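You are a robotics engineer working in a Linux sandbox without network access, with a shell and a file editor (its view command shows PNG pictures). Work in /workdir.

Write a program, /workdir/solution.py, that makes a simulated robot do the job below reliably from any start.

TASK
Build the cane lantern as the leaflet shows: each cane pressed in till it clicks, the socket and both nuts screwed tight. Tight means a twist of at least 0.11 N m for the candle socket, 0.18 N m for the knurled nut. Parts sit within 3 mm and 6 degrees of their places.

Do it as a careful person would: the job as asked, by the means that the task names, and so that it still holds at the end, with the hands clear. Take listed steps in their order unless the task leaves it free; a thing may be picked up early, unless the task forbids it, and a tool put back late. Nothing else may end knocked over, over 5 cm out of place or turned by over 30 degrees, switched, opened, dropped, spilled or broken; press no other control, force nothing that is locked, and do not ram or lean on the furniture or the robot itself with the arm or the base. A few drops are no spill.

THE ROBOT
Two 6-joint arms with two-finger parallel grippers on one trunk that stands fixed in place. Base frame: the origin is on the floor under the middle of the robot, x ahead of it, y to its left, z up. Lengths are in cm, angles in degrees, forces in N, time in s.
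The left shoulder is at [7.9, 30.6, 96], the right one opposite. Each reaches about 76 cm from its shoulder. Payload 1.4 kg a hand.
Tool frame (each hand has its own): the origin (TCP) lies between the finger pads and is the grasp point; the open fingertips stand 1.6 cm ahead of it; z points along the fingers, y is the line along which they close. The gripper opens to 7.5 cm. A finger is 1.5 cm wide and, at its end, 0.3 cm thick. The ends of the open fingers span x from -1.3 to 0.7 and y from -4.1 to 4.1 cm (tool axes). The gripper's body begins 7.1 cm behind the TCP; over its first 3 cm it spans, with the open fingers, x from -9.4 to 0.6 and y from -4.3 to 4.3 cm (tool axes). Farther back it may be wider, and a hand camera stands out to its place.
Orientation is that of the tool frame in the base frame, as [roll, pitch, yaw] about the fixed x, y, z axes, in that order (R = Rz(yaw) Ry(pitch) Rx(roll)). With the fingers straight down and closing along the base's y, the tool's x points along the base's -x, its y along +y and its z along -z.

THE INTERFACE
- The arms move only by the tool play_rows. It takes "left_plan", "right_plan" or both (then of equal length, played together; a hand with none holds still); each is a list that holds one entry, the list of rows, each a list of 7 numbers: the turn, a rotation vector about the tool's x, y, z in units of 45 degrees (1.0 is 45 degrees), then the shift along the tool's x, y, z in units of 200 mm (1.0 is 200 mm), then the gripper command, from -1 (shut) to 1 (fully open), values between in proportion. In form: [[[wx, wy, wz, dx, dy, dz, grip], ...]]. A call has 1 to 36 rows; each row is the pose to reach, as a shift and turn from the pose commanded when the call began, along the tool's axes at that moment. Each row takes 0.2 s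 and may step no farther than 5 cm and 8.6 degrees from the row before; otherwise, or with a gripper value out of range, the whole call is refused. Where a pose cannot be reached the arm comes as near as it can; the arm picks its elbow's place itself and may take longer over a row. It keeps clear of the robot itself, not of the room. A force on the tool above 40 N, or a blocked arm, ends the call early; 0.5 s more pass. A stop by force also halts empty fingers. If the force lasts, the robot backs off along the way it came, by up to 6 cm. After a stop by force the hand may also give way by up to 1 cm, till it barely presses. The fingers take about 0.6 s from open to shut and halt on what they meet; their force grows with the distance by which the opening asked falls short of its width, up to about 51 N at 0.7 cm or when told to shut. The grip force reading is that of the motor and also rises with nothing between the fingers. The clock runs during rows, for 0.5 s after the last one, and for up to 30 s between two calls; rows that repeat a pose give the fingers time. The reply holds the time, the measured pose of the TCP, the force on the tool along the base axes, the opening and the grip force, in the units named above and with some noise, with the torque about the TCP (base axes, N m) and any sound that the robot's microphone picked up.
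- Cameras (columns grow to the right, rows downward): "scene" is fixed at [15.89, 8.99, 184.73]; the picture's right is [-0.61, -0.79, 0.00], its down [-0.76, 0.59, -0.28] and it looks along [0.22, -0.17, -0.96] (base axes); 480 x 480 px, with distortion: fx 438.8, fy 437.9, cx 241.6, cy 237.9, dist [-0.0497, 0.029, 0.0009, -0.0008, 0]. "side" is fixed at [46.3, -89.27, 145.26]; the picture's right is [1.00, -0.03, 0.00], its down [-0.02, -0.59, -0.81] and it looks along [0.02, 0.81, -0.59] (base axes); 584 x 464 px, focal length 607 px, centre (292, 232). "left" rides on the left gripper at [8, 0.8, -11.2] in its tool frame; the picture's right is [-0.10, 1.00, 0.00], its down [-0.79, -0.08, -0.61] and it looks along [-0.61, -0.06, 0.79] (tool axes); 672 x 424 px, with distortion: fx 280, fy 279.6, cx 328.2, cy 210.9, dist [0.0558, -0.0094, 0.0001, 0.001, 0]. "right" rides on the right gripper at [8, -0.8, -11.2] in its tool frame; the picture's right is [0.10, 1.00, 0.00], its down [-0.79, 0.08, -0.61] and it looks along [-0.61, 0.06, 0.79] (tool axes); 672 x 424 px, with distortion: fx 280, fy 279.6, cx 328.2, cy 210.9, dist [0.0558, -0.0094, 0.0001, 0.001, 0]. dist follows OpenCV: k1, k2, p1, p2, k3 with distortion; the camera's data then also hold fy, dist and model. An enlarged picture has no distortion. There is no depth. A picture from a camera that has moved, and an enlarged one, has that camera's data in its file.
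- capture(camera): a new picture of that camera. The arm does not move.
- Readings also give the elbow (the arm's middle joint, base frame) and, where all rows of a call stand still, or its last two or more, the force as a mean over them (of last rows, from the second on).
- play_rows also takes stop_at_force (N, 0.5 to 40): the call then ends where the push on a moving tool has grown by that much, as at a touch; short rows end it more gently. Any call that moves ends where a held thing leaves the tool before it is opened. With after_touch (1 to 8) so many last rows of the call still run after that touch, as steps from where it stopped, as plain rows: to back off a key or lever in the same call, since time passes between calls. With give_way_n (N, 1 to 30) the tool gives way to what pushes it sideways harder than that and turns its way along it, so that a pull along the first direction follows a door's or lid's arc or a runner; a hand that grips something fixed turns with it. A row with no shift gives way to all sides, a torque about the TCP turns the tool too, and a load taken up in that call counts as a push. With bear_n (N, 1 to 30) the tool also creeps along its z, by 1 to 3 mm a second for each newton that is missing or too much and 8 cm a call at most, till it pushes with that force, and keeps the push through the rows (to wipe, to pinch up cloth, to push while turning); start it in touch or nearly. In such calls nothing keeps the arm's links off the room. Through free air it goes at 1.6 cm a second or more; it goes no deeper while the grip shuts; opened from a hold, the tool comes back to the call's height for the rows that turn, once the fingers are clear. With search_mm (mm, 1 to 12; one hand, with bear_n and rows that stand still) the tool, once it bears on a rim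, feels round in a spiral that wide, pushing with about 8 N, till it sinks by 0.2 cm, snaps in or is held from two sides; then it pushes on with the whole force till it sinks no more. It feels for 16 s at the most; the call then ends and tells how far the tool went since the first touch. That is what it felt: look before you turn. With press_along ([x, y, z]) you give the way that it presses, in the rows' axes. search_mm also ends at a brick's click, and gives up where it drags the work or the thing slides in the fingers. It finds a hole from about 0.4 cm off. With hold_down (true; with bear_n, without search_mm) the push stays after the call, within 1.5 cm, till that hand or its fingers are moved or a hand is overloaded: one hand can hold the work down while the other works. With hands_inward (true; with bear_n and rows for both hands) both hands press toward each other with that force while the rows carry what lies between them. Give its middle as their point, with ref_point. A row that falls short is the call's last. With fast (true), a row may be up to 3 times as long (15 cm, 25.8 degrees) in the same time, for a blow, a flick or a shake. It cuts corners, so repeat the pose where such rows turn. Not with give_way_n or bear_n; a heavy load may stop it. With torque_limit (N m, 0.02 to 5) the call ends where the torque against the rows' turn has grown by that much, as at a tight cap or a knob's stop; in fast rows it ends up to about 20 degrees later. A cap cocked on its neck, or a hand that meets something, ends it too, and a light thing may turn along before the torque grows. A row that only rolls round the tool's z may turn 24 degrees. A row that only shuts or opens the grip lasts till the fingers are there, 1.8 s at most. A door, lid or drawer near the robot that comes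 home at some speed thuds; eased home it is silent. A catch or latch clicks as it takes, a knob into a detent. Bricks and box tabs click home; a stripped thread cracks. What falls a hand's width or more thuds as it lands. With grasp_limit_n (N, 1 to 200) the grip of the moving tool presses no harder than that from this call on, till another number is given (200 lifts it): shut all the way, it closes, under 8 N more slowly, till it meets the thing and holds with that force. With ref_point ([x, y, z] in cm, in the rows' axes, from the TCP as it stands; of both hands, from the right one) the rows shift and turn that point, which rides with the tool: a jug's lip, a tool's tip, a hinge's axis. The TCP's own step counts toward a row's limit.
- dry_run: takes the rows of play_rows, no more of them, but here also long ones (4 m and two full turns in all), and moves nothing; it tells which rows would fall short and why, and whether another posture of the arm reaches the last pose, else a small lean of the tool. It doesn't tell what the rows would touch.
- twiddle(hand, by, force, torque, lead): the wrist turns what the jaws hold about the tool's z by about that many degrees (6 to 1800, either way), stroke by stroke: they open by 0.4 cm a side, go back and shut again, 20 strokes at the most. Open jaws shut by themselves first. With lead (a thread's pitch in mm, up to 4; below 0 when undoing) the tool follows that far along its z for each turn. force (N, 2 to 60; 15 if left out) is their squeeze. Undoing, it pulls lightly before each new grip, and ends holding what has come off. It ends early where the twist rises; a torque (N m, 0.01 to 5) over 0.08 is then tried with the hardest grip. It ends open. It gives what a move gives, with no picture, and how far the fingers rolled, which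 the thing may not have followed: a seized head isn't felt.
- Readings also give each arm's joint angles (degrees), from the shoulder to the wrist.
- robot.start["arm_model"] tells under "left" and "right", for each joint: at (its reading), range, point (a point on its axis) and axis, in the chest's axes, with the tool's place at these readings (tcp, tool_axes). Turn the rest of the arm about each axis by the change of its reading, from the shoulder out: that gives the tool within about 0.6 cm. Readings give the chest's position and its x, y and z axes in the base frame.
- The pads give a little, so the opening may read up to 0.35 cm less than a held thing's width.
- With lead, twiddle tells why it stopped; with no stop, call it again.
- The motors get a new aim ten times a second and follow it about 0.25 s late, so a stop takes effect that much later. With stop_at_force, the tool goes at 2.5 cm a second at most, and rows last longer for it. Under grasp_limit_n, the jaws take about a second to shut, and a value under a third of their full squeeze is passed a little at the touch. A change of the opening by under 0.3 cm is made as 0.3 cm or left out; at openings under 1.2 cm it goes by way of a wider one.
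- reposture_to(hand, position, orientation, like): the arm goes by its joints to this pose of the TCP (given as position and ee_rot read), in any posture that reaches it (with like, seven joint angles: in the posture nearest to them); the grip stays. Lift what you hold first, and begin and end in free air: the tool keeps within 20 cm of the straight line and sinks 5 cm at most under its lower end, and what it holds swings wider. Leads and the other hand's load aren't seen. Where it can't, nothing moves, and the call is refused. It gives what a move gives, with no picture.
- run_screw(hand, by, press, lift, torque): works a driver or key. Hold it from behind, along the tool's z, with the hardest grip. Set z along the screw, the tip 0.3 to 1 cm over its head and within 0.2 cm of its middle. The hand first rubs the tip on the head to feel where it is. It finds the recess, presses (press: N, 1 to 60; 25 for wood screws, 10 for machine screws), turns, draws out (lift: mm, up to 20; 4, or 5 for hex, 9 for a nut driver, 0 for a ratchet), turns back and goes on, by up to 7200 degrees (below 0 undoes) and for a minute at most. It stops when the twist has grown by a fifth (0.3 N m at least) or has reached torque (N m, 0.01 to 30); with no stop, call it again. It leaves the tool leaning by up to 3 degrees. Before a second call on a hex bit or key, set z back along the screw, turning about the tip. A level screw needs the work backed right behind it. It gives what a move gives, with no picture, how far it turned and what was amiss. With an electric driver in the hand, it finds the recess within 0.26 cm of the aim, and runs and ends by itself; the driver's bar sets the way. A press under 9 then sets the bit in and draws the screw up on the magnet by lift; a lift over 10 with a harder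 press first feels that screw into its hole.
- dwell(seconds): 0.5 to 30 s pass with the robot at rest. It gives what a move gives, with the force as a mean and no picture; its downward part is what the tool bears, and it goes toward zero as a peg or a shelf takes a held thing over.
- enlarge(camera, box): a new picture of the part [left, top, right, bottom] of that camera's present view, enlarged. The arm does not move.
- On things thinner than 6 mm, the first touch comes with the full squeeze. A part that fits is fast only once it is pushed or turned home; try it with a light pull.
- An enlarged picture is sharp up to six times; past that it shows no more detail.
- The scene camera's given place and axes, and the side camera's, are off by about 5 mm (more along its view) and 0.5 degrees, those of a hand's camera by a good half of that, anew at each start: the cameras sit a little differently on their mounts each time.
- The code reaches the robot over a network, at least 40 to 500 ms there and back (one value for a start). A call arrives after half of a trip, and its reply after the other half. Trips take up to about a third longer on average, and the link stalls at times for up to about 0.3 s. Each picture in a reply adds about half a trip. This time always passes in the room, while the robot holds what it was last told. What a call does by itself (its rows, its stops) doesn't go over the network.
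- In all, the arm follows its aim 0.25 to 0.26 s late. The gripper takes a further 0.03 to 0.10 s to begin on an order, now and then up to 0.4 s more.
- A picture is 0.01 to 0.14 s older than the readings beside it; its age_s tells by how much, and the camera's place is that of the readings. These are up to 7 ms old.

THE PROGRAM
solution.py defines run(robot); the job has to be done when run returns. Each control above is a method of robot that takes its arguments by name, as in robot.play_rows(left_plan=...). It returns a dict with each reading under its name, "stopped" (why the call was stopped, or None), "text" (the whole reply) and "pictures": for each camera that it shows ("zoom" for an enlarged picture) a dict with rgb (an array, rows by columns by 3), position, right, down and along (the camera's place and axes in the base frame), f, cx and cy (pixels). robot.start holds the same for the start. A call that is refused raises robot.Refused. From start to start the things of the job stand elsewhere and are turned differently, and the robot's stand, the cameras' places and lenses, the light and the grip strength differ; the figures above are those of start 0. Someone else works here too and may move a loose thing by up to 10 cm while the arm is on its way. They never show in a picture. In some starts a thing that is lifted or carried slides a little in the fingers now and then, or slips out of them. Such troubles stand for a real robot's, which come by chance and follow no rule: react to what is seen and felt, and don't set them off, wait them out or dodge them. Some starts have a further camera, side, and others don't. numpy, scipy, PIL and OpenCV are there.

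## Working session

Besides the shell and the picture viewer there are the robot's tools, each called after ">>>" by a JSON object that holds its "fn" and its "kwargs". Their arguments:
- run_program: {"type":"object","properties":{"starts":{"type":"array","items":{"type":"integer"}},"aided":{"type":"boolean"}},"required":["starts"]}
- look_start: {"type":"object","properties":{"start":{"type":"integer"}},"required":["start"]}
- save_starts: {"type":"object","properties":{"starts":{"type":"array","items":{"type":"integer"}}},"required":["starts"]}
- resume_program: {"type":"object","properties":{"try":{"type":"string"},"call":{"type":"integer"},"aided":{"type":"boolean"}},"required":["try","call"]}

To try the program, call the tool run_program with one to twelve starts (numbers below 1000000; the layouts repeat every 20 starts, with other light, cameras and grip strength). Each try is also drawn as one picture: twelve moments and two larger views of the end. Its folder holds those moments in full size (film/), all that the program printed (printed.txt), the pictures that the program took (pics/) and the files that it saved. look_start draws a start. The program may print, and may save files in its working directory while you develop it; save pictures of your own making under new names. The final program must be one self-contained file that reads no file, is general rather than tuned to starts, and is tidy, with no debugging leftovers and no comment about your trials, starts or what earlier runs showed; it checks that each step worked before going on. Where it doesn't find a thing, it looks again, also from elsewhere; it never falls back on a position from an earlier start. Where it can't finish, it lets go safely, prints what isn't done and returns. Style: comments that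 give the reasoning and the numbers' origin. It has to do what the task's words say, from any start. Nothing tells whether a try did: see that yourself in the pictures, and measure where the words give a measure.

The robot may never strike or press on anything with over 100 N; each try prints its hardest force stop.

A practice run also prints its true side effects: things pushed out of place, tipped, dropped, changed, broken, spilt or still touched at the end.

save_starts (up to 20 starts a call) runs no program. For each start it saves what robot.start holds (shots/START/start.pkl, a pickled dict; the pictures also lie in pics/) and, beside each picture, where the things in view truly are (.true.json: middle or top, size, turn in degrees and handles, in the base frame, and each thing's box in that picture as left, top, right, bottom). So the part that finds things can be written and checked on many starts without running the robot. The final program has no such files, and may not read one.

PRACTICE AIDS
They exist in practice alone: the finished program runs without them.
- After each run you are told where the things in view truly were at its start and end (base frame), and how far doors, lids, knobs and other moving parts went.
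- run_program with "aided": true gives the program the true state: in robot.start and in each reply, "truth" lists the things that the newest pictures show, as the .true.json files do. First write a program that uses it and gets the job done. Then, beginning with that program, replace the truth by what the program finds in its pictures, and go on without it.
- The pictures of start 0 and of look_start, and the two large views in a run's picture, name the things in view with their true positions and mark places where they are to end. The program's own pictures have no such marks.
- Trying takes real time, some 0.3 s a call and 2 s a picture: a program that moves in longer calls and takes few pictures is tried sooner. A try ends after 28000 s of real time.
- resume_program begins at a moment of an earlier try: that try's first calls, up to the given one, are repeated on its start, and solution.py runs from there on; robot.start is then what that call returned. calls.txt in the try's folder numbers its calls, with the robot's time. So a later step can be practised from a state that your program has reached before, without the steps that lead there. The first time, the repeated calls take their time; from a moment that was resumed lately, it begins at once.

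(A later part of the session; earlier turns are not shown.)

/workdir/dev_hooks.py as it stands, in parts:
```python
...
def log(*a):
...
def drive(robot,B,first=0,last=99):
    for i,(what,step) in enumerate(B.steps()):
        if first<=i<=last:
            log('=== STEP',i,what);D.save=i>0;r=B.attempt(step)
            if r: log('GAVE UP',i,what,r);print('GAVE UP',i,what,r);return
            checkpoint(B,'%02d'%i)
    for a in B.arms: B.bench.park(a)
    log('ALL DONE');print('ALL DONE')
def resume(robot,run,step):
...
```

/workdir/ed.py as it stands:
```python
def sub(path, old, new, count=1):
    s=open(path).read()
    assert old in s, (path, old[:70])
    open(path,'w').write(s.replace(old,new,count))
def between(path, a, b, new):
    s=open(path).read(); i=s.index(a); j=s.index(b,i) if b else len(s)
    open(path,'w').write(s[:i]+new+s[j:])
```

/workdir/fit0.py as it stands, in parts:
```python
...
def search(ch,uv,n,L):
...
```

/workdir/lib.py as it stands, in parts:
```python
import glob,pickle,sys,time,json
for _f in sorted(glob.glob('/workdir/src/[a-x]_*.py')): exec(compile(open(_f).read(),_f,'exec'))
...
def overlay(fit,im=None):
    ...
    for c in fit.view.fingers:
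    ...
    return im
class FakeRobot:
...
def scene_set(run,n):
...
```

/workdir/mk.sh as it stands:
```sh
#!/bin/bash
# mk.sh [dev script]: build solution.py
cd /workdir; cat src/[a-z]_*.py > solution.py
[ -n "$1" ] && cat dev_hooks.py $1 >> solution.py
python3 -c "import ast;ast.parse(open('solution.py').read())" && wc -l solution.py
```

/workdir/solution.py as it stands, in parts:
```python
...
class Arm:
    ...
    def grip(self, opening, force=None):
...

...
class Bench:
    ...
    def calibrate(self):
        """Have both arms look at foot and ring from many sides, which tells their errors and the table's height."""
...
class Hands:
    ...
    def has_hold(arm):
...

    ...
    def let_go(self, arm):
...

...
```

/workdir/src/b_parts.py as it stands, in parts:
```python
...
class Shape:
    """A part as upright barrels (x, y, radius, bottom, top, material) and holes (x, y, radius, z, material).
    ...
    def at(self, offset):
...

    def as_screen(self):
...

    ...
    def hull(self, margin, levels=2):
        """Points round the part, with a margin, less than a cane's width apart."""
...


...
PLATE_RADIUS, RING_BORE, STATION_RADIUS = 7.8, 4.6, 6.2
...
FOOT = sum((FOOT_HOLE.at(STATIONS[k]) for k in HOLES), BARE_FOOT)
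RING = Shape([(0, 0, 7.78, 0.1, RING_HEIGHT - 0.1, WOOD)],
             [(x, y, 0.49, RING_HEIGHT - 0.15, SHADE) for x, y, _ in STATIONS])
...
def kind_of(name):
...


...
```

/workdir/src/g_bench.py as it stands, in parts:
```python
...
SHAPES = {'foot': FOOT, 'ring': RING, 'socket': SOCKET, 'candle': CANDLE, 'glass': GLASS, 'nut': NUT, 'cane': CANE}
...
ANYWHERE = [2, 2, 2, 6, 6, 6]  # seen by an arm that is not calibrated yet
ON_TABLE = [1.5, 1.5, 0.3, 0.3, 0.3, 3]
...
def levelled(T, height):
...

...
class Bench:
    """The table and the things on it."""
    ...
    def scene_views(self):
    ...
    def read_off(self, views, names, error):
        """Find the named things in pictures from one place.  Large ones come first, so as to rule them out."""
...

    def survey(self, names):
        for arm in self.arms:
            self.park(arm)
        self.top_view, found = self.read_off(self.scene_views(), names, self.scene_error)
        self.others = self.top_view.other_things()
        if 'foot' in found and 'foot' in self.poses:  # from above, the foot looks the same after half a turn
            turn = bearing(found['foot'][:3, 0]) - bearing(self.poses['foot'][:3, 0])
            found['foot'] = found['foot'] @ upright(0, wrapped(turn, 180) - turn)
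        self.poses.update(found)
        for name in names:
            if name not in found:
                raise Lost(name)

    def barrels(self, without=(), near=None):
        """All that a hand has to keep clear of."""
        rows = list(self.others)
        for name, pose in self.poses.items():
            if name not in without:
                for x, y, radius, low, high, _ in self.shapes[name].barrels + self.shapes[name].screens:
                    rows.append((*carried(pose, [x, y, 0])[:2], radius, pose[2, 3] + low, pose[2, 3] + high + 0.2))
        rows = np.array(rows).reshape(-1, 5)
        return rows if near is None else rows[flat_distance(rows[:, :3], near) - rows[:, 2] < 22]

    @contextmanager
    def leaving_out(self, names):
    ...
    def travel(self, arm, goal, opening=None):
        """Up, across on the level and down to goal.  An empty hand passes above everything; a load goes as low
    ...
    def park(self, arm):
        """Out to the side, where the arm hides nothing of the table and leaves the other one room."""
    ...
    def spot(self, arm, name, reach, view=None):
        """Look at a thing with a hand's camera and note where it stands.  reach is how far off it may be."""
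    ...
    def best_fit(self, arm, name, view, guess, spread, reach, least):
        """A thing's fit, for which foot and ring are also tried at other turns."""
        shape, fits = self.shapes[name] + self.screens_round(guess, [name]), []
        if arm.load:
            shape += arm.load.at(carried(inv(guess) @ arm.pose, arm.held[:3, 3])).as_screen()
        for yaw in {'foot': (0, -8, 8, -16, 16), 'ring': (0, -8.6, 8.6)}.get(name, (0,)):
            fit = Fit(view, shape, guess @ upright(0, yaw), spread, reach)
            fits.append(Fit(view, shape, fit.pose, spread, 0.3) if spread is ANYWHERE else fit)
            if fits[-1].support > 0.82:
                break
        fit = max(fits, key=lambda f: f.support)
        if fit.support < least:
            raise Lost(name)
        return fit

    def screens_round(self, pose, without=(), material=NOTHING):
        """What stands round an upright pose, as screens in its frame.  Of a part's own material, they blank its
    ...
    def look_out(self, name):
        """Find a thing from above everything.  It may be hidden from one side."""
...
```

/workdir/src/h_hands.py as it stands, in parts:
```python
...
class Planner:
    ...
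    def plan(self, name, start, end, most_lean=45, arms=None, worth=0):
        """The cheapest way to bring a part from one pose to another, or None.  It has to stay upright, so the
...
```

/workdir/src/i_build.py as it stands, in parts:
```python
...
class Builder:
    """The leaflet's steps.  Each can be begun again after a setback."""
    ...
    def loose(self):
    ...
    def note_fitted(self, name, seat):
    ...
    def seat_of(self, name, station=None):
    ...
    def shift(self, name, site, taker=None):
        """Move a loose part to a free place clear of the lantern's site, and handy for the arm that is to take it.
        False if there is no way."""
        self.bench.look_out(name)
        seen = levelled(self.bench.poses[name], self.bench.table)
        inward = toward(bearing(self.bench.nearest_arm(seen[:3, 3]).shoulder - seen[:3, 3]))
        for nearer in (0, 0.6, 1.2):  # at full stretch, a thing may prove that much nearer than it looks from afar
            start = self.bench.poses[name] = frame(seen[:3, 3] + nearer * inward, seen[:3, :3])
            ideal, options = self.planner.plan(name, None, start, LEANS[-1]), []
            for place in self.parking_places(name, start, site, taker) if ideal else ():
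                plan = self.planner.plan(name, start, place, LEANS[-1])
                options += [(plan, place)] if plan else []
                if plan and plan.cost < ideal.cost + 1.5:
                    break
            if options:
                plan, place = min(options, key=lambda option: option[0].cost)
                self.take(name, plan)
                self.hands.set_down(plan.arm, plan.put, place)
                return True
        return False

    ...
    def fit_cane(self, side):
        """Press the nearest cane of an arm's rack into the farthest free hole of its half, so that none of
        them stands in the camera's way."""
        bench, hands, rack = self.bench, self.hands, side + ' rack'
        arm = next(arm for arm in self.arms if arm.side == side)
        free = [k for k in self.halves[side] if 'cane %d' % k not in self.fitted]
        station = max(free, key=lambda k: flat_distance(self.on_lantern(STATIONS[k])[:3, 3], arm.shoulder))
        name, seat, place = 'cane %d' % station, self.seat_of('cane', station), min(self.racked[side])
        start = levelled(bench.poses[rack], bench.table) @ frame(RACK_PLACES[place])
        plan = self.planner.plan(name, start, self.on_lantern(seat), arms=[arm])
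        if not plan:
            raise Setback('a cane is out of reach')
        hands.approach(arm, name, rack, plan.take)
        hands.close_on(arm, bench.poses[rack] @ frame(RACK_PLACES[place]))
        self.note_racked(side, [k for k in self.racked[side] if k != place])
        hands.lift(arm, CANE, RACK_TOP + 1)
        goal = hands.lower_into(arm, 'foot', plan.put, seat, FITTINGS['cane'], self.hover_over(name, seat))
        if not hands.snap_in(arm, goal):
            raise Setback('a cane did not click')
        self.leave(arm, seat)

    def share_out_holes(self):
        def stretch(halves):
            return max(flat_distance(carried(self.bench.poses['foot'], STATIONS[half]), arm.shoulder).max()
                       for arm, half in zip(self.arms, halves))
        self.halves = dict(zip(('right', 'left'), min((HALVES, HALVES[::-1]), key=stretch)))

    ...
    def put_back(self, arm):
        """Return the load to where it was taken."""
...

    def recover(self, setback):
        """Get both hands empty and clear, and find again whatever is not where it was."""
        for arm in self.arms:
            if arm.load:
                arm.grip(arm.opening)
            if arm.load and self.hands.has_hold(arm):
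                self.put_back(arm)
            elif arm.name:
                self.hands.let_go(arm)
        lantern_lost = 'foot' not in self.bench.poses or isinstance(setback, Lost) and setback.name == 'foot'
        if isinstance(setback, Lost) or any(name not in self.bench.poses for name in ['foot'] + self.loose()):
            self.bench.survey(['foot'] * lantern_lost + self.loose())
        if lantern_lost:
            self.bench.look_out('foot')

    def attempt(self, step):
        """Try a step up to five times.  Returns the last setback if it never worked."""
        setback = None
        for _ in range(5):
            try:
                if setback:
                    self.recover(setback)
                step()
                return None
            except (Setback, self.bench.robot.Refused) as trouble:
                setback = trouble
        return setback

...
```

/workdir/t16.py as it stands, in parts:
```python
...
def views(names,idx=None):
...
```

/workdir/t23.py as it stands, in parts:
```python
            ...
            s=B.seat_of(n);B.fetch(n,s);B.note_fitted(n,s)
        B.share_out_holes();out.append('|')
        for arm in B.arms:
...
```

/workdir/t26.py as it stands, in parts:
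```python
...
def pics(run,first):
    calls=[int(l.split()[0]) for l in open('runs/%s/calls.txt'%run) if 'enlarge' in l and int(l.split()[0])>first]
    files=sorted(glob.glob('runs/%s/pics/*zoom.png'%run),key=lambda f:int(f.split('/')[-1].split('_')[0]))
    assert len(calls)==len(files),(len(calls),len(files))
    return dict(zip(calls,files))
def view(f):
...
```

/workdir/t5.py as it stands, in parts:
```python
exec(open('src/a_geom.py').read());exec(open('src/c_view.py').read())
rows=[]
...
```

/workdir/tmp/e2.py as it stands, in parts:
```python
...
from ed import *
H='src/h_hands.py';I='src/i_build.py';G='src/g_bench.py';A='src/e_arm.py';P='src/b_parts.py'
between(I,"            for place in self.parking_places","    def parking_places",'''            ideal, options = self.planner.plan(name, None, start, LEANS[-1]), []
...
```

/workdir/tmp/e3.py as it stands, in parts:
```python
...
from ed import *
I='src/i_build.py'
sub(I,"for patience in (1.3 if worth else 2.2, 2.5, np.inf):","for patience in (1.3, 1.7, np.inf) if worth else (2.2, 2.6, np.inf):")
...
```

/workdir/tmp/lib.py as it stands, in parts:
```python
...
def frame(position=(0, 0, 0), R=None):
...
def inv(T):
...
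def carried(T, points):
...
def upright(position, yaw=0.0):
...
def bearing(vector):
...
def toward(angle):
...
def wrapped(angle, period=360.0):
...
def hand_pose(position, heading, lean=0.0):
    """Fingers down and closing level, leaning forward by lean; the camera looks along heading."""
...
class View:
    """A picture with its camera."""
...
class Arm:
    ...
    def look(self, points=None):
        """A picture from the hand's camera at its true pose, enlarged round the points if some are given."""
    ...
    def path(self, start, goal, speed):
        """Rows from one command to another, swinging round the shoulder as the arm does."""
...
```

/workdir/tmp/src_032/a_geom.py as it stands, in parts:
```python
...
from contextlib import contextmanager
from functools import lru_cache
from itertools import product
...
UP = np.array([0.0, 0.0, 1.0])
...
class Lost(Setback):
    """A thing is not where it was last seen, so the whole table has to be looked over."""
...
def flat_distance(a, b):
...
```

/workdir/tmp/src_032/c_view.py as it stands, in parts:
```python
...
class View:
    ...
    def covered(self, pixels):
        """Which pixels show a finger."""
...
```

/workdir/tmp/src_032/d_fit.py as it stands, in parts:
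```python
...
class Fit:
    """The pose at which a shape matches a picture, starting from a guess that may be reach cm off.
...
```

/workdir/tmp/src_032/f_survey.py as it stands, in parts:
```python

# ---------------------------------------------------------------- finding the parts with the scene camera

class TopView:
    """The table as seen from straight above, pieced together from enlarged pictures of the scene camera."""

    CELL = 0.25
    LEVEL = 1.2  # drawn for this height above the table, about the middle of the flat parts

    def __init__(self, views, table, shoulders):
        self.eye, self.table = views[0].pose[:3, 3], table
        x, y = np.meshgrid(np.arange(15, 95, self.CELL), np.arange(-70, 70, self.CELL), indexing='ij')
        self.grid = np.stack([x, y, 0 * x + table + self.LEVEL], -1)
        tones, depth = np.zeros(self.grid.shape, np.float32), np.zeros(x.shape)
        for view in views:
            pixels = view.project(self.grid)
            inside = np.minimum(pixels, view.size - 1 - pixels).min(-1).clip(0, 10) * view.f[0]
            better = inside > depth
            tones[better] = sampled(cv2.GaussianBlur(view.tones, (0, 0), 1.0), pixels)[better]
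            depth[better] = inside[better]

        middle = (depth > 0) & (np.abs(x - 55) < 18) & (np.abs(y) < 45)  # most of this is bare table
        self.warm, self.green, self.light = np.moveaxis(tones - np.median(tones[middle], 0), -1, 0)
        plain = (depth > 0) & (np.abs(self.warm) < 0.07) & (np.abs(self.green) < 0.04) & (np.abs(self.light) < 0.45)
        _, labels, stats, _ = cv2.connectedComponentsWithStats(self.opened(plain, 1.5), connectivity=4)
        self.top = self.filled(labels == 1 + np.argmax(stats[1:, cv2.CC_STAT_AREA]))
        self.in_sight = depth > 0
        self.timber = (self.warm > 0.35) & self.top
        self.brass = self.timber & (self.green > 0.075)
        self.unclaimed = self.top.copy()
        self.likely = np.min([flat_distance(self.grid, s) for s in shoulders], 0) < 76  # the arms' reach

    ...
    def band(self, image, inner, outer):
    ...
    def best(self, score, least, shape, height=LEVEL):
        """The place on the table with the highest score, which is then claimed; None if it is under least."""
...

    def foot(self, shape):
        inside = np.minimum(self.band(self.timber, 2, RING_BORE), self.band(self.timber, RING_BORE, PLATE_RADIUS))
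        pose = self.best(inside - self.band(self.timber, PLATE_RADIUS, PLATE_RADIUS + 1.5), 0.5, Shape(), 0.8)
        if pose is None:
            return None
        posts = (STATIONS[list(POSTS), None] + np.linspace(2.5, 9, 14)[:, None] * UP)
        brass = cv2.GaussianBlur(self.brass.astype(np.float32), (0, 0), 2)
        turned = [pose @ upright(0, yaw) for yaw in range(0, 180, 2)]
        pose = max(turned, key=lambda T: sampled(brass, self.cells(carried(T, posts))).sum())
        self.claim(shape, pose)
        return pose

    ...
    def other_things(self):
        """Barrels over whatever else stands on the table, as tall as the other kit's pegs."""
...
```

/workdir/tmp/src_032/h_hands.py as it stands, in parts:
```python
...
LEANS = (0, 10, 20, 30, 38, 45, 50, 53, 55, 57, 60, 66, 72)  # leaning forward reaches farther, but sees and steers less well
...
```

View /workdir/tmp/a.png

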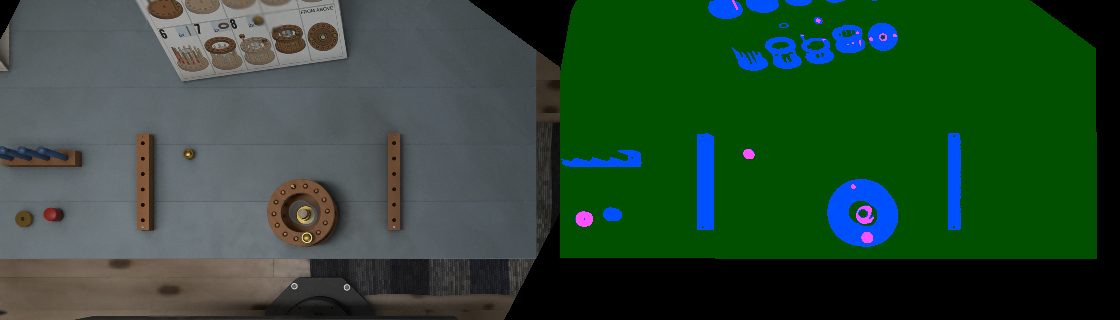

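```bash
cd /workdir; cat > tmp/e4.py <<'E'
import sys;sys.path.insert(0,'/workdir')
from ed import *
F='src/f_survey.py';G='src/g_bench.py';I='src/i_build.py'
between(F,"    def foot(self, shape):","        if pose is None:",'''    def foot(self, shape):
        """A wooden disc that is not hollow.  Once the ring is on, that is what shows, and it is drawn larger."""
        height = max(high for _, _, radius, _, high, _ in shape.barrels if radius > RING_BORE) - 0.8
        bore, rim = np.array([RING_BORE, PLATE_RADIUS]) * (1 + height / (self.eye[2] - self.table))
        inside = np.minimum(2 * self.band(self.timber, 0, bore), self.band(self.timber, bore, rim))
        pose = self.best(inside - self.band(self.timber, rim, rim + 1.5), 0.5, Shape(), height)
''')
sub(F,'''"""The table as seen from straight above, pieced together from enlarged pictures of the scene camera."""''',
 '''"""The table as seen from straight above, pieced together from enlarged pictures of one camera."""''')
sub(F,"finding the parts with the scene camera","finding the parts on the table")
sub(F,'''            better = inside > depth
''','''            better = (inside > depth) & ~view.covered(pixels.reshape(-1, 2)).reshape(x.shape)
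''')
between(G,"    def survey(self","    def barrels",'''    def survey(self, names):
        """Find things with the scene camera, and those that it does not show with the hands' cameras."""
        for arm in self.arms:
            self.park(arm)
        self.top_view, found = self.read_off(self.scene_views(), names, self.scene_error)
        self.others = self.top_view.other_things()
        missing = self.note_found(names, found)
        for swing, arm in product((35, 0, 65), self.arms):
            if missing:
                heading = -swing * arm.outward
                self.travel(arm, hand_pose(np.r_[(arm.shoulder + 36 * toward(heading))[:2], self.table + 28], heading, 40))
                missing = self.note_found(missing, self.read_off([arm.look()], missing, np.zeros(3))[1])
        if missing:
            raise Lost(missing[0])

    def note_found(self, names, found):
        """Returns the names that are still missing."""
        if 'foot' in found and 'foot' in self.poses:  # from above, the foot looks the same after half a turn
            turn = bearing(found['foot'][:3, 0]) - bearing(self.poses['foot'][:3, 0])
            found['foot'] = found['foot'] @ upright(0, wrapped(turn, 180) - turn)
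        self.poses.update(found)
        return [name for name in names if name not in found]

''')
between(G,'''        """A thing's fit, for which foot''',"        fit = max(fits",'''        """A thing's fit.  If the first is poor, a narrow search follows, since the built lantern's many edges can
        lead a wide one astray; then foot and ring are tried at other turns."""
        shape, fits = self.shapes[name] + self.screens_round(guess, [name]), []
        if arm.load:
            shape += arm.load.at(carried(inv(guess) @ arm.pose, arm.held[:3, 3])).as_screen()
        turns = {'foot': (-8, 8, -16, 16), 'ring': (-8.6, 8.6)}.get(name, ())
        for yaw, width in [(0, reach), (0, 0.6), (0, 0.3)] + [(yaw, reach) for yaw in turns]:
            fit = Fit(view, shape, guess @ upright(0, yaw), spread, width)
            fits.append(Fit(view, shape, fit.pose, spread, 0.3) if spread is ANYWHERE else fit)
            if fits[-1].support > 0.82:
                break
''')
E
python3 tmp/e4.py; cat > t39.py <<'E'
from lib import *
import re
S=[np.array([7.9,y,96]) for y in(-30.6,30.6)]
built=FOOT+RING.at([0,0,7.6])
print(TopView(scene_set('032_start35',1518),74,S).foot(built))
for d in sorted(glob.glob('runs/03[12]_*')):
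    L=open(d+'/log.txt').read();old=re.search(r"'foot': \((.*?)\)",L)[1]
    T=TopView(scene_set(d[5:],4),74,S).foot(FOOT);print(d[5:],old,T[:2,3],'%.0f'%bearing(T[:3,0]),end=' | ')
    for f in sorted(glob.glob(d+'/pics/*_scene.json'))[2:]:
        n=int(os.path.basename(f).split('_')[0])
        if os.path.exists(d+'/pics/%03d_zoom.json'%(n+8)) and 'zoom' in ''.join(glob.glob(d+'/pics/%03d_*'%(n+1))) and n>100 and '035' not in d and 'start35' not in d:
            T=TopView(scene_set(d[5:],n),74,S).foot(built if n>900 else FOOT);print(n,None if T is None else T[:2,3],end=' ')
    print(*set(re.findall(r'TRUTH foot (\[.*?\])',L)))
E
sed -i 's/^import glob,pickle,sys,time,json/import glob,pickle,sys,time,json,os/' lib.py; python3 t39.py 2>&1 | cut -c1-220
```

```text
[[ 0.98 -0.17  0.   40.79]
 [ 0.17  0.98  0.   -7.04]
 [ 0.    0.    1.   74.  ]
 [ 0.    0.    0.    1.  ]]
031_start21 np.float64(51.6 [51.62 -3.97] 154 | 
031_start22 np.float64(52.4 [52.34  2.29] 4 | 522 [38.3  -4.74] 535 [38.3  -4.74] 548 [38.3  -4.74] 561 [38.3  -4.74] [39.1, -5.4]
031_start23 np.float64(50.8 [ 50.83 -11.76] 74 | 
031_start24 np.float64(49.6 [49.62  5.35] 34 | 
031_start25 np.float64(52.6 [52.63  0.02] 86 | 
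031_start26 np.float64(59.4 [ 59.34 -16.68] 6 | 
031_start27 np.float64(62.1 [62.08 -3.66] 96 | 
031_start28 np.float64(48.3 [48.32 -6.89] 90 | 
031_start29 np.float64(49.2 [49.23 -3.78] 100 | 
031_start34 np.float64(53.9 [ 53.85 -10.04] 102 | 367 [ 44.32 -10.54] [43.8, -10.0]
031_start36 np.float64(54.9 [ 54.87 -14.59] 86 | 122 [ 44.34 -10.33] [44.8, -9.9]
031_start38 np.float64(48.6 [48.58  4.26] 98 | 
032_start30 52.6, -13.4 [ 52.87 -13.63] 150 | 
032_start31 53.8, 2.0 [53.83  2.01] 92 | 
032_start32 54.6, -1.5 [54.58 -1.52] 2 | 350 [37.02 -6.29] [36.0, -7.4]
032_start33 34.3, 11.9 [34.3  11.94] 2 | 
032_start35 45.8, 2.6 [45.8   2.59] 94 | [40.8, -7.2]
032_start37 47.9, 1.7 [47.87  1.73] 80 | 1165 [41.52  4.22] [41.6, 3.7]
032_start39 50.9, 9.0 [50.86  8.96] 22 | 
032_start42 52.6, 1.4 [52.59  1.35] 6 | 
032_start43 50.5, -12.9 [ 50.49 -12.85] 74 | 203 [35.94  7.22] 218 [35.94  7.22] 233 [35.94  7.22] 248 [35.94  7.22] [35.9, 8.5]
032_start54 53.1, -8.5 [53.07 -8.54] 102 | 1378 [42.55 -8.7 ] 1388 [42.55 -8.7 ] 1398 [42.55 -8.7 ] 1408 [42.55 -8.7 ] [42.9, -9.6]
032_start56 55.6, -14.5 [ 55.57 -14.48] 86 | 
032_start58 47.3, 4.1 [47.26  4.06] 98 | 
```

```bash
cd /workdir; cat > t40.py <<'E'
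from lib import *
import re
st=pickle.load(open('shots/0/start.pkl','rb'))
def mkview(jpg,pose,f,centre,fingers):
    v=View(dict(rgb=cv2.imdecode(jpg,1),f=f[0],fy=f[1],cx=centre[0],cy=centre[1]),pose);v.fingers=fingers;return v
res={};ims=[]
for d in sorted(glob.glob('runs/%s_*'%sys.argv[1])):
    B=Builder(FakeRobot(st));b=B.bench
    for f in sorted(glob.glob(d+'/after_*.pkl')):
        name,jpg,pose,ff,centre,fingers,foot,t=pickle.load(open(f,'rb'));v=mkview(jpg,pose,ff,centre,fingers)
        k=kind_of(name);stn=int(name.split()[1]) if k=='cane' else {'nut 1':0,'nut 2':7}.get(name)
        seat=B.seat_of(name,stn)
        if k=='cane' or name in B.fitted and k!='nut': B.note_fitted(name,seat);continue
        again=name in B.fitted;B.fitted.pop(name,None)
        if B.fitted: B.note_fitted(*list(B.fitted.items())[0])
        rest=b.shapes['foot'];B.note_fitted(name,seat)
        lan=Fit(v,b.shapes['foot'],foot,ON_TABLE,1.0)
        if lan.support<.8: lan=max(lan,Fit(v,b.shapes['foot'],foot,ON_TABLE,.3),key=lambda f:f.support)
        g=lan.pose@frame(seat);sc=rest.at(-seat).as_screen()
        if k in('candle','socket'): sc=Shape(screens=[s for s in sc.screens if s[2]>.5 or np.hypot(*s[:2])>1])
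        fit=Fit(v,SHAPES[k]+sc,g,[.05,.05,.6,1,1,1],0.9)
        res.setdefault(k+'2'*again,[]).append('%s:%.2f/%.2f/%d/%+.2f'%(d[-2:],lan.support,fit.support,fit.count,fit.step[2]))
        if d.endswith(sys.argv[2]): ims.append(cv2.resize(overlay(fit),(400,330)))
for k in res: print(k,*res[k])
ims+=[0*ims[0]]*(8-len(ims));cv2.imwrite('tmp/a.png',np.vstack([np.hstack(ims[:4]),np.hstack(ims[4:8])]))
E
python3 t40.py 032 31
```

```text
socket 30:0.92/0.88/72/+0.61 31:0.94/0.85/85/+0.41 32:0.92/0.90/72/+0.37 33:0.90/0.89/83/+0.42 35:0.93/0.89/63/+0.34 37:0.96/0.85/85/+0.39 39:0.96/0.84/85/+0.48 42:0.95/0.82/85/+0.40 54:0.91/0.87/85/+0.41 56:0.95/0.91/85/+0.38 58:0.94/0.81/86/+0.42
candle 30:0.96/0.32/47/+0.12 31:0.94/0.47/47/+0.49 32:0.89/0.12/42/+1.77 33:0.92/0.10/42/-0.85 35:0.95/0.43/47/+0.11 37:0.94/0.24/45/+0.84 39:0.93/0.29/42/-0.47 42:0.91/0.19/42/+1.56 54:0.82/0.10/42/+0.94 56:0.89/0.07/42/+0.71 58:0.94/0.18/44/+0.49
glass 30:0.87/0.58/159/+0.36 31:0.78/0.69/159/-0.22 32:0.82/0.81/159/-0.17 33:0.95/0.32/159/+0.60 35:0.92/0.56/151/-0.07 37:0.89/0.62/159/+0.09 39:0.87/0.64/159/+0.07 42:0.90/0.62/159/-0.06 54:0.92/0.67/144/-0.02 56:0.92/0.67/156/-0.07 58:0.89/0.45/159/+1.23
ring 30:0.93/0.95/240/+0.02 31:0.92/0.95/281/+0.02 32:0.91/0.94/235/+0.01 33:0.91/0.95/291/+0.02 35:0.93/0.96/227/+0.02 37:0.94/0.97/305/-0.01 39:0.83/0.92/239/+0.05 42:0.94/0.95/307/+0.00 54:0.95/0.97/313/-0.02 56:0.90/0.96/313/-0.01 58:0.86/0.95/304/-0.01
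nut 30:0.88/0.93/42/+0.62 30:0.93/0.97/30/+0.62 31:0.88/0.94/17/+0.73 31:0.95/0.88/42/+0.75 32:0.91/0.75/36/+0.60 32:0.96/0.91/43/+0.72 33:0.90/0.88/42/+0.55 33:0.96/0.95/43/+0.75 35:0.94/0.91/34/+0.66 37:0.89/0.73/26/+1.48 37:0.99/0.89/38/+0.68 39:0.90/0.90/42/+0.63 39:0.87/0.89/35/+0.72 42:0.96/0.93/42/+0.53 42:0.90/0.95/22/+0.57 54:0.90/0.79/38/+0.59 56:0.91/0.90/42/+0.61 56:1.00/0.69/35/+0.67 58:0.85/0.83/18/+0.64 58:0.91/1.00/36/+0.58
nut2 30:0.94/0.85/27/-0.08 30:0.87/0.81/42/-0.11 31:0.94/0.69/42/-0.09 31:0.93/0.79/33/-0.13 32:0.87/0.74/42/-0.11 32:0.96/0.92/26/-0.16 33:0.97/0.95/38/-0.17 33:0.93/0.81/26/-0.07 35:0.98/0.79/42/-0.06 37:1.00/0.90/42/-0.14 37:0.99/0.92/39/-0.02 39:0.91/0.93/42/-0.06 39:0.24/0.77/30/-1.39 39:0.98/0.79/42/-0.15 42:0.89/0.59/22/+1.01 42:0.95/0.80/40/-0.02 54:0.98/0.85/41/-0.04 56:1.00/0.83/42/-0.13 56:0.97/0.79/38/-0.20 58:0.90/0.86/42/-0.11 58:0.97/0.89/19/+0.05
```

View /workdir/tmp/a.png

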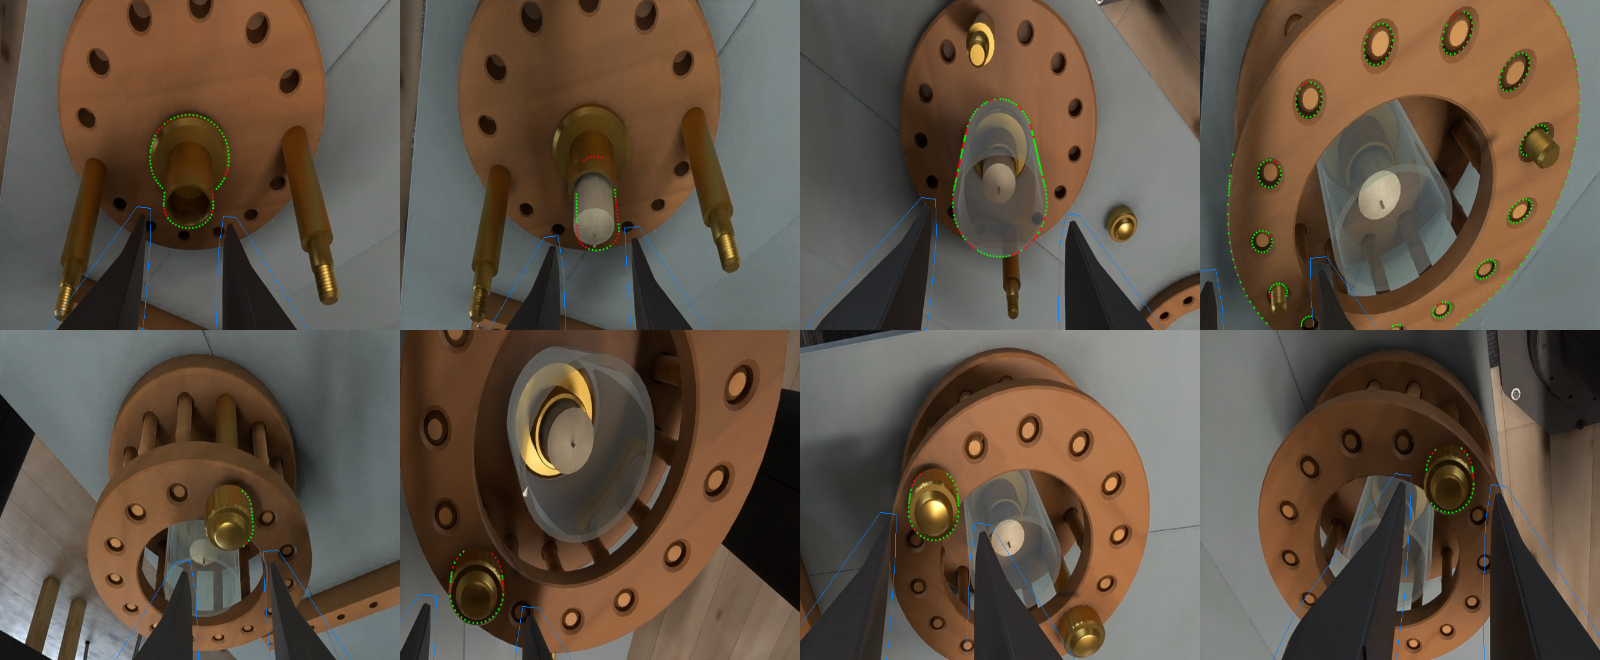

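```bash
cd /workdir; cat > tmp/e5.py <<'E'
import sys;sys.path.insert(0,'/workdir')
from ed import *
I='src/i_build.py'
sub(I,"        free = [k for k in self.halves[side]","        self.halves = self.halves or self.share_out_holes()\n        free = [k for k in self.halves[side]")
sub(I,"        self.halves = dict(zip(","        return dict(zip(")
between(I,"    def recover(self","        lantern_lost =",'''    def empty_hands(self):
        for arm in self.arms:
            if arm.load:
                arm.grip(arm.opening)
            if arm.load and self.hands.has_hold(arm):
                self.put_back(arm)
            elif arm.name:
                self.hands.let_go(arm)

    def recover(self, setback):
        """Get both hands empty and clear, and find again whatever is not where it was."""
        self.empty_hands()
''')
between(I,"    def attempt(self",None,'''    def attempt(self, step, recover):
        """Try a step up to five times, whatever goes wrong.  Returns the last setback if it never worked."""
        setback = None
        for _ in range(5):
            try:
                if setback:
                    recover(setback)
                step()
                return None
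            except Exception as trouble:
                setback = trouble
        return setback

    def prepare(self):
        self.bench.poses.clear()
        self.bench.survey(list(self.bench.shapes))
        self.bench.calibrate()

    def withdraw(self):
        self.empty_hands()
        for arm in self.arms:
            self.bench.park(arm)

    def steps(self):
        return [('finding the parts', self.prepare), ('standing the foot ready', self.place_foot),
                ('starting the socket', partial(self.fit, 'socket')),
                ('tightening the socket', partial(self.tighten, 'socket')),
                ('the candle', partial(self.fit, 'candle')), ('the glass', partial(self.fit, 'glass')),
                *[('cane %d' % (k + 1), partial(self.fit_cane, 'right' if k < 6 else 'left')) for k in range(12)],
                ('the ring', partial(self.fit, 'ring')),
                ('starting nut 1', partial(self.fit_nut, 'nut 1')), ('tightening nut 1', partial(self.tighten, 'nut 1')),
                ('starting nut 2', partial(self.fit_nut, 'nut 2')), ('tightening nut 2', partial(self.tighten, 'nut 2'))]


def run(robot):
    builder = Builder(robot)
    steps = builder.steps()
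    while steps and not (setback := builder.attempt(steps[0][1], builder.recover)):
        steps.pop(0)
    if builder.attempt(builder.withdraw, lambda _: None):
        print('The hands could not be drawn clear.')
    if steps:
        print('Stopped because %s.  Not done: %s.' % (setback, ', '.join(what for what, _ in steps)))
    else:
        print('The lantern is built.')
''')
sub('src/a_geom.py',"import lru_cache","import lru_cache, partial")
D='dev_hooks.py'
sub(D,"r=B.attempt(step)","r=B.attempt(step,B.recover)")
sub(D,"print('GAVE UP',i,what,r);return","print('GAVE UP',i,what,r);B.attempt(B.withdraw,lambda _:None);return")
sub(D,"    for a in B.arms: B.bench.park(a)\n","    B.withdraw()\n")
sub('t23.py',"B.share_out_holes();","B.halves=B.share_out_holes();")
E
python3 tmp/e5.py; python3 t23.py 16; grep -n "side\b" src/i_build.py | head -0; bash mk.sh x11.py; python3 -m pyflakes solution.py 2>/dev/null | head
```

```text
16 ft:r10/0.9 ->(44,-9,45) | st:r20/3.3a135 ce:r10/0.2 gs:r10/0.2 | 10/2 0/2 0/2 20/2 20/2 30/4 20/3 20/3 10/2 20/2 20/3 30/3 | rg:r0/2.6 n1:r38/3.0 ->(48,-25,0) n1:r0/1.9a105 Tr0/112 n2:l55/10.6 ->(51,12,0) n2:l10/0.6 ->(38,5,0) n2:r10/2.0a112 Tr10/112 156s
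2001 solution.py
```

```bash
cd /workdir; python3 - <<'E'
import sys;sys.path.insert(0,'/workdir')
from ed import *
sub('src/i_build.py',"self.planner.plan(name, start, place, LEANS[-1])","self.planner.plan(name, start, place, LEANS[-1], [ideal.arm])")
E
cat > x13.py <<'E'
@dev_run
def run(robot):
    B=Builder(robot);b=B.bench;D.save=False
    B.prepare();known=dict(b.poses)
    rd=Bench.read_off;nf=Bench.note_found
    def read_off(s,views,names,error):
        top,found=rd(s,views,names,error)
        if len(views)==1:
            pickle.dump((views[0].rgb,views[0].pose,views[0].f,views[0].centre,views[0].dist,views[0].fingers,known,s.table),open('hv_%03d.pkl'%D.n,'wb'))
            log('ERR',{k:round(float(min(flat_distance(T[:3,3],known[j][:3,3]) for j in known if kind_of(j)==kind_of(k))),1) for k,T in found.items()})
        return top,{}
    Bench.read_off=read_off
    try: b.survey(list(known))
    except Lost as e: log('lost',e)
E
bash mk.sh x13.py
```

```text
2012 solution.py
```

>>> {"fn": "run_program", "kwargs": {"starts": [2,16,9], "aided": true}}

```text
start 2: the program ran to its end; ended at 242 s after 102 calls; force stops 0; side effects: none; picture: runs/033_start2/film.png
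truly, at the start (base frame, cm): lantern foot middle [53.2, 1.5, 79.0], turned 5.0 degrees; short candle middle [47.2, -39.2, 75.9], turned -145.0 degrees; lantern glass middle [77.6, -25.2, 77.8], turned 21.0 degrees; lantern ring middle [38.2, 21.6, 74.7], turned -14.0 degrees; candle socket middle [50.3, -12.6, 75.5], turned -38.0 degrees; lantern cane middle [39.5, 33.0, 78.7], turned -90.0 degrees; lantern cane middle [43.3, 33.0, 78.7], turned -90.0 degrees; lantern cane middle [47.1, 33.0, 78.7], turned -90.0 degrees; lantern cane middle [50.9, 33.0, 78.7], turned -90.0 degrees; lantern cane middle [54.7, 33.0, 78.7], turned -90.0 degrees; lantern cane middle [58.5, 33.0, 78.7], turned -90.0 degrees; lantern cane middle [39.5, -29.0, 78.7], turned -90.0 degrees; lantern cane middle [43.3, -29.0, 78.7], turned -90.0 degrees; lantern cane middle [47.1, -29.0, 78.7], turned -90.0 degrees; lantern cane middle [50.9, -29.0, 78.7], turned -90.0 degrees; lantern cane middle [54.7, -29.0, 78.7], turned -90.0 degrees
truly, at the end (base frame, cm): lantern foot middle [53.2, 1.5, 79.0], turned 5.0 degrees; short candle middle [47.2, -39.2, 75.9], turned -145.0 degrees; lantern glass middle [77.6, -25.2, 77.8], turned 21.0 degrees; lantern ring middle [38.2, 21.6, 74.7], turned -14.0 degrees; candle socket middle [50.3, -12.6, 75.5], turned -38.0 degrees; lantern cane middle [39.5, 33.0, 78.7], turned -90.0 degrees; lantern cane middle [43.3, 33.0, 78.7], turned -90.0 degrees; lantern cane middle [47.1, 33.0, 78.7], turned -90.0 degrees; lantern cane middle [50.9, 33.0, 78.7], turned -90.0 degrees; lantern cane middle [54.7, 33.0, 78.7], turned -90.0 degrees; lantern cane middle [58.5, 33.0, 78.7], turned -90.0 degrees; lantern cane middle [39.5, -29.0, 78.7], turned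 -90.0 degrees; lantern cane middle [43.3, -29.0, 78.7], turned -90.0 degrees; lantern cane middle [47.1, -29.0, 78.7], turned -90.0 degrees; lantern cane middle [50.9, -29.0, 78.7], turned -90.0 degrees; lantern cane middle [54.7, -29.0, 78.7], turned -90.0 degrees

start 16: the program ran to its end; ended at 225 s after 98 calls; force stops 0; side effects: none; picture: runs/033_start16/film.png
truly, at the start (base frame, cm): lantern foot middle [55.5, -14.1, 79.0], turned -94.0 degrees; short candle middle [52.8, -48.5, 75.9], turned -66.0 degrees; lantern glass middle [56.2, -30.2, 77.8], turned -46.0 degrees; lantern ring middle [49.0, 9.4, 74.7], turned -63.0 degrees; candle socket middle [40.2, -24.5, 75.5], turned -158.0 degrees; lantern cane middle [44.5, 23.0, 78.7], turned -90.0 degrees; lantern cane middle [48.3, 23.0, 78.7], turned -90.0 degrees; lantern cane middle [52.1, 23.0, 78.7], turned -90.0 degrees; lantern cane middle [55.9, 23.0, 78.7], turned -90.0 degrees; lantern cane middle [59.7, 23.0, 78.7], turned -90.0 degrees; lantern cane middle [63.5, 23.0, 78.7], turned -90.0 degrees; lantern cane middle [44.5, -39.0, 78.7], turned -90.0 degrees; lantern cane middle [48.3, -39.0, 78.7], turned -90.0 degrees; lantern cane middle [52.1, -39.0, 78.7], turned -90.0 degrees; lantern cane middle [55.9, -39.0, 78.7], turned -90.0 degrees; lantern cane middle [59.7, -39.0, 78.7], turned -90.0 degrees
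truly, at the end (base frame, cm): lantern foot middle [55.5, -14.1, 79.0], turned -94.0 degrees; short candle middle [52.8, -48.5, 75.9], turned -66.0 degrees; lantern glass middle [56.2, -30.2, 77.8], turned -46.0 degrees; lantern ring middle [49.0, 9.4, 74.7], turned -63.0 degrees; candle socket middle [40.2, -24.5, 75.5], turned -158.0 degrees; lantern cane middle [44.5, 23.0, 78.7], turned -90.0 degrees; lantern cane middle [48.3, 23.0, 78.7], turned -90.0 degrees; lantern cane middle [52.1, 23.0, 78.7], turned -90.0 degrees; lantern cane middle [55.9, 23.0, 78.7], turned -90.0 degrees; lantern cane middle [59.7, 23.0, 78.7], turned -90.0 degrees; lantern cane middle [63.5, 23.0, 78.7], turned -90.0 degrees; lantern cane middle [44.5, -39.0, 78.7], turned -90.0 degrees; lantern cane middle [48.3, -39.0, 78.7], turned -90.0 degrees; lantern cane middle [52.1, -39.0, 78.7], turned -90.0 degrees; lantern cane middle [55.9, -39.0, 78.7], turned -90.0 degrees; lantern cane middle [59.7, -39.0, 78.7], turned -90.0 degrees

start 9: the program ran to its end; ended at 220 s after 102 calls; force stops 0; side effects: none; picture: runs/033_start9/film.png
truly, at the start (base frame, cm): lantern foot middle [49.0, -5.1, 79.0], turned -78.0 degrees; short candle middle [41.1, -25.1, 75.9], turned -176.0 degrees; lantern glass middle [64.1, 2.7, 77.8], turned -30.0 degrees; lantern ring middle [43.0, 15.0, 74.7], turned -90.0 degrees; candle socket middle [54.3, -20.6, 75.5], turned -34.0 degrees; lantern cane middle [39.5, 28.0, 78.7], turned -90.0 degrees; lantern cane middle [43.3, 28.0, 78.7], turned -90.0 degrees; lantern cane middle [47.1, 28.0, 78.7], turned -90.0 degrees; lantern cane middle [50.9, 28.0, 78.7], turned -90.0 degrees; lantern cane middle [54.7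, 28.0, 78.7], turned -90.0 degrees; lantern cane middle [58.5, 28.0, 78.7], turned -90.0 degrees; lantern cane middle [39.5, -34.0, 78.7], turned -90.0 degrees; lantern cane middle [43.3, -34.0, 78.7], turned -90.0 degrees; lantern cane middle [47.1, -34.0, 78.7], turned -90.0 degrees; lantern cane middle [50.9, -34.0, 78.7], turned -90.0 degrees; lantern cane middle [54.7, -34.0, 78.7], turned -90.0 degrees
truly, at the end (base frame, cm): lantern foot middle [49.0, -5.1, 79.0], turned -78.0 degrees; short candle middle [41.1, -25.1, 75.9], turned -176.0 degrees; lantern glass middle [64.1, 2.7, 77.8], turned -30.0 degrees; lantern ring middle [43.0, 15.0, 74.7], turned -90.0 degrees; candle socket middle [54.3, -20.6, 75.5], turned -34.0 degrees; lantern cane middle [39.5, 28.0, 78.7], turned -90.0 degrees; lantern cane middle [43.3, 28.0, 78.7], turned -90.0 degrees; lantern cane middle [47.1, 28.0, 78.7], turned -90.0 degrees; lantern cane middle [50.9, 28.0, 78.7], turned -90.0 degrees; lantern cane middle [54.7, 28.0, 78.7], turned -90.0 degrees; lantern cane middle [58.5, 28.0, 78.7], turned -90.0 degrees; lantern cane middle [39.5, -34.0, 78.7], turned -90.0 degrees; lantern cane middle [43.3, -34.0, 78.7], turned -90.0 degrees; lantern cane middle [47.1, -34.0, 78.7], turned -90.0 degrees; lantern cane middle [50.9, -34.0, 78.7], turned -90.0 degrees; lantern cane middle [54.7, -34.0, 78.7], turned -90.0 degrees
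```

```bash
cd /workdir; for s in 2 16 9; do grep -E "ERR|lost|Error" runs/033_start$s/log.txt | cut -c1-200; done; python3 - <<'E'
from lib import *
ims=[]
for f in sorted(glob.glob('runs/033_start2/hv_*.pkl')): ims.append(cv2.resize(pickle.load(open(f,'rb'))[0][...,::-1].copy(),None,fx=.75,fy=.75))
cv2.imwrite('tmp/a.png',np.vstack([np.hstack(ims[1::2]),np.hstack(ims[::2])]))
E
```

```text
[82 176s] ERR {'left rack': 1.7}
[86 189s] ERR {'left rack': 33.3, 'right rack': 2.1, 'socket': 1.3, 'candle': 18.1, 'glass': 1.1}
[90 201s] ERR {'glass': 0.9}
[94 212s] ERR {'nut 1': 0.7, 'glass': 2.1}
[98 225s] ERR {'left rack': 1.6}
[102 240s] ERR {'right rack': 1.4, 'socket': 0.6, 'candle': 4.6, 'glass': 1.2}
[102 240s] lost the left rack is not where it was
[78 161s] ERR {'left rack': 1.0, 'ring': 0.4, 'nut 1': 0.7, 'nut 2': 0.6, 'candle': 74.0}
[82 174s] ERR {'right rack': 3.0, 'foot': 0.3, 'socket': 1.4, 'nut 1': 1.0, 'candle': 15.9, 'glass': 0.5}
[86 186s] ERR {'right rack': 11.6, 'foot': 0.7, 'nut 1': 0.1, 'nut 2': 1.7, 'glass': 1.0}
[90 196s] ERR {'left rack': 10.3}
[94 210s] ERR {'left rack': 0.7, 'foot': 24.9, 'socket': 78.2, 'nut 1': 0.8}
[98 224s] ERR {'right rack': 3.6, 'foot': 0.7, 'socket': 0.4, 'nut 1': 0.5, 'candle': 16.1, 'glass': 2.2}
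[98 224s] lost the left rack is not where it was
[82 158s] ERR {'nut 1': 1.5, 'candle': 72.3}
[86 171s] ERR {'right rack': 2.2, 'foot': 0.7, 'socket': 1.4, 'nut 1': 0.4, 'candle': 1.6, 'glass': 0.5}
[90 182s] ERR {'nut 1': 1.9, 'glass': 1.2}
[94 192s] ERR {'nut 1': 2.6, 'glass': 0.9}
[98 205s] ERR {'candle': 73.6}
[102 219s] ERR {'right rack': 1.2, 'socket': 0.8, 'candle': 2.5}
[102 219s] lost the left rack is not where it was
```

View /workdir/tmp/a.png

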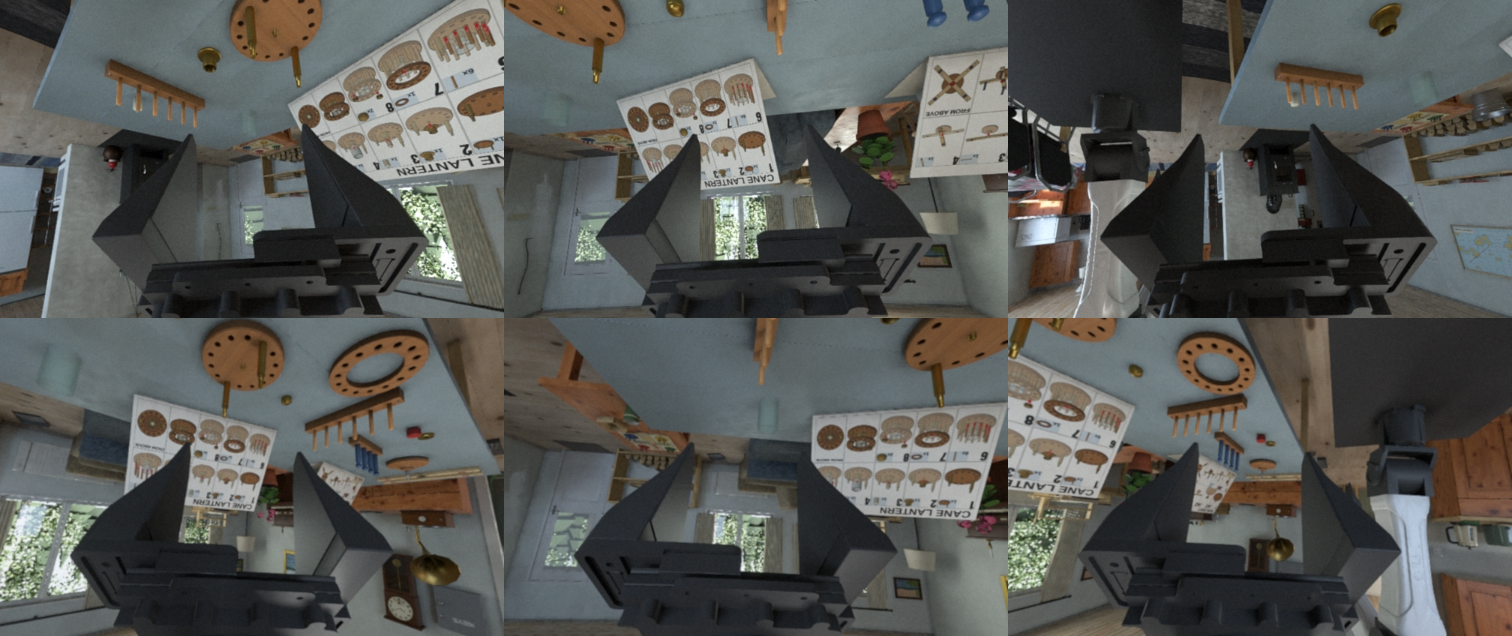

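```bash
cd /workdir; cat > tmp/e6.py <<'E'
import sys;sys.path.insert(0,'/workdir')
from ed import *
G='src/g_bench.py';I='src/i_build.py'
between(G,"        missing = self.note_found(names, found)","    def barrels",'''        missing = [name for name in names if name not in found]
        for name, pose in found.items():
            self.note_found(name, pose)
        for (reach, swing), arm in product(((30, 35), (42, 10), (42, 50), (27, -10)), self.arms):
            if missing:
                heading = -swing * arm.outward
                self.travel(arm, hand_pose(np.r_[(arm.shoulder + reach * toward(heading))[:2], self.table + 24], heading))
                missing = self.scout(arm, missing)
        if missing:
            raise Lost(missing[0])

    def note_found(self, name, pose):
        if name == 'foot' and name in self.poses:  # from above, the foot looks the same after half a turn
            turn = bearing(pose[:3, 0]) - bearing(self.poses[name][:3, 0])
            pose = pose @ upright(0, wrapped(turn, 180) - turn)
        self.poses[name] = pose

    def scout(self, arm, names):
        """Search a hand camera's whole picture; what it seems to show is checked.  Returns the names still missing."""
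        missing = list(names)
        for name, pose in self.read_off([arm.look()], names, np.zeros(3))[1].items():
            known = dict(self.poses)
            try:
                self.note_found(name, pose)
                self.spot(arm, name, 3.0, least=0.7)
                missing.remove(name)
            except Lost:
                self.poses = known
        return missing

''')
between(G,"    def spot(self","    def best_fit",'''    def spot(self, arm, name, reach, least=0.55):
        """Look at a thing with a hand's camera and note where it stands.  reach is how far off it may be."""
        guess = levelled(self.poses[name], self.table)
        view = arm.look(carried(guess, self.shapes[name].hull(reach + 0.5)))
        self.poses[name] = self.best_fit(arm, name, view, guess, ON_TABLE, reach, least).pose

''')
between(I,"        lantern_lost =","    def attempt",'''        bench, lost = self.bench, setback.name if isinstance(setback, Lost) else None
        large = [name for name in ('foot', 'left rack', 'right rack') if name == lost or name not in bench.poses]
        if lost or large or any(name not in bench.poses for name in self.loose()):
            bench.survey(large + self.loose())
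        if 'foot' in large:
            bench.look_out('foot')

''')
E
python3 tmp/e6.py; cat > x13.py <<'E'
@dev_run
def run(robot):
    B=Builder(robot);b=B.bench;D.save=True
    B.prepare();known=dict(b.poses)
    rd=Bench.read_off;sc=Bench.scout
    def read_off(s,views,names,error):
        top,found=rd(s,views,names,error)
        if len(views)==1:
            pickle.dump((views[0].rgb,views[0].pose,views[0].f,views[0].centre,views[0].dist,views[0].fingers,known,s.table),open('hv_%03d.pkl'%D.n,'wb'))
        return top,found if len(views)==1 else {}
    def scout(s,arm,names):
        s.poses=dict(known);m=sc(s,arm,names)
        log('ERR',{k:round(float(min(flat_distance(s.poses[k][:3,3],known[j][:3,3]) for j in known if kind_of(j)==kind_of(k))),1) for k in names if k not in m});s.poses=dict(known);return names
    Bench.read_off=read_off;Bench.scout=scout
    try: b.survey(list(known))
    except Lost as e: log('lost',e)
E
bash mk.sh x13.py
```

```text
2028 solution.py
```

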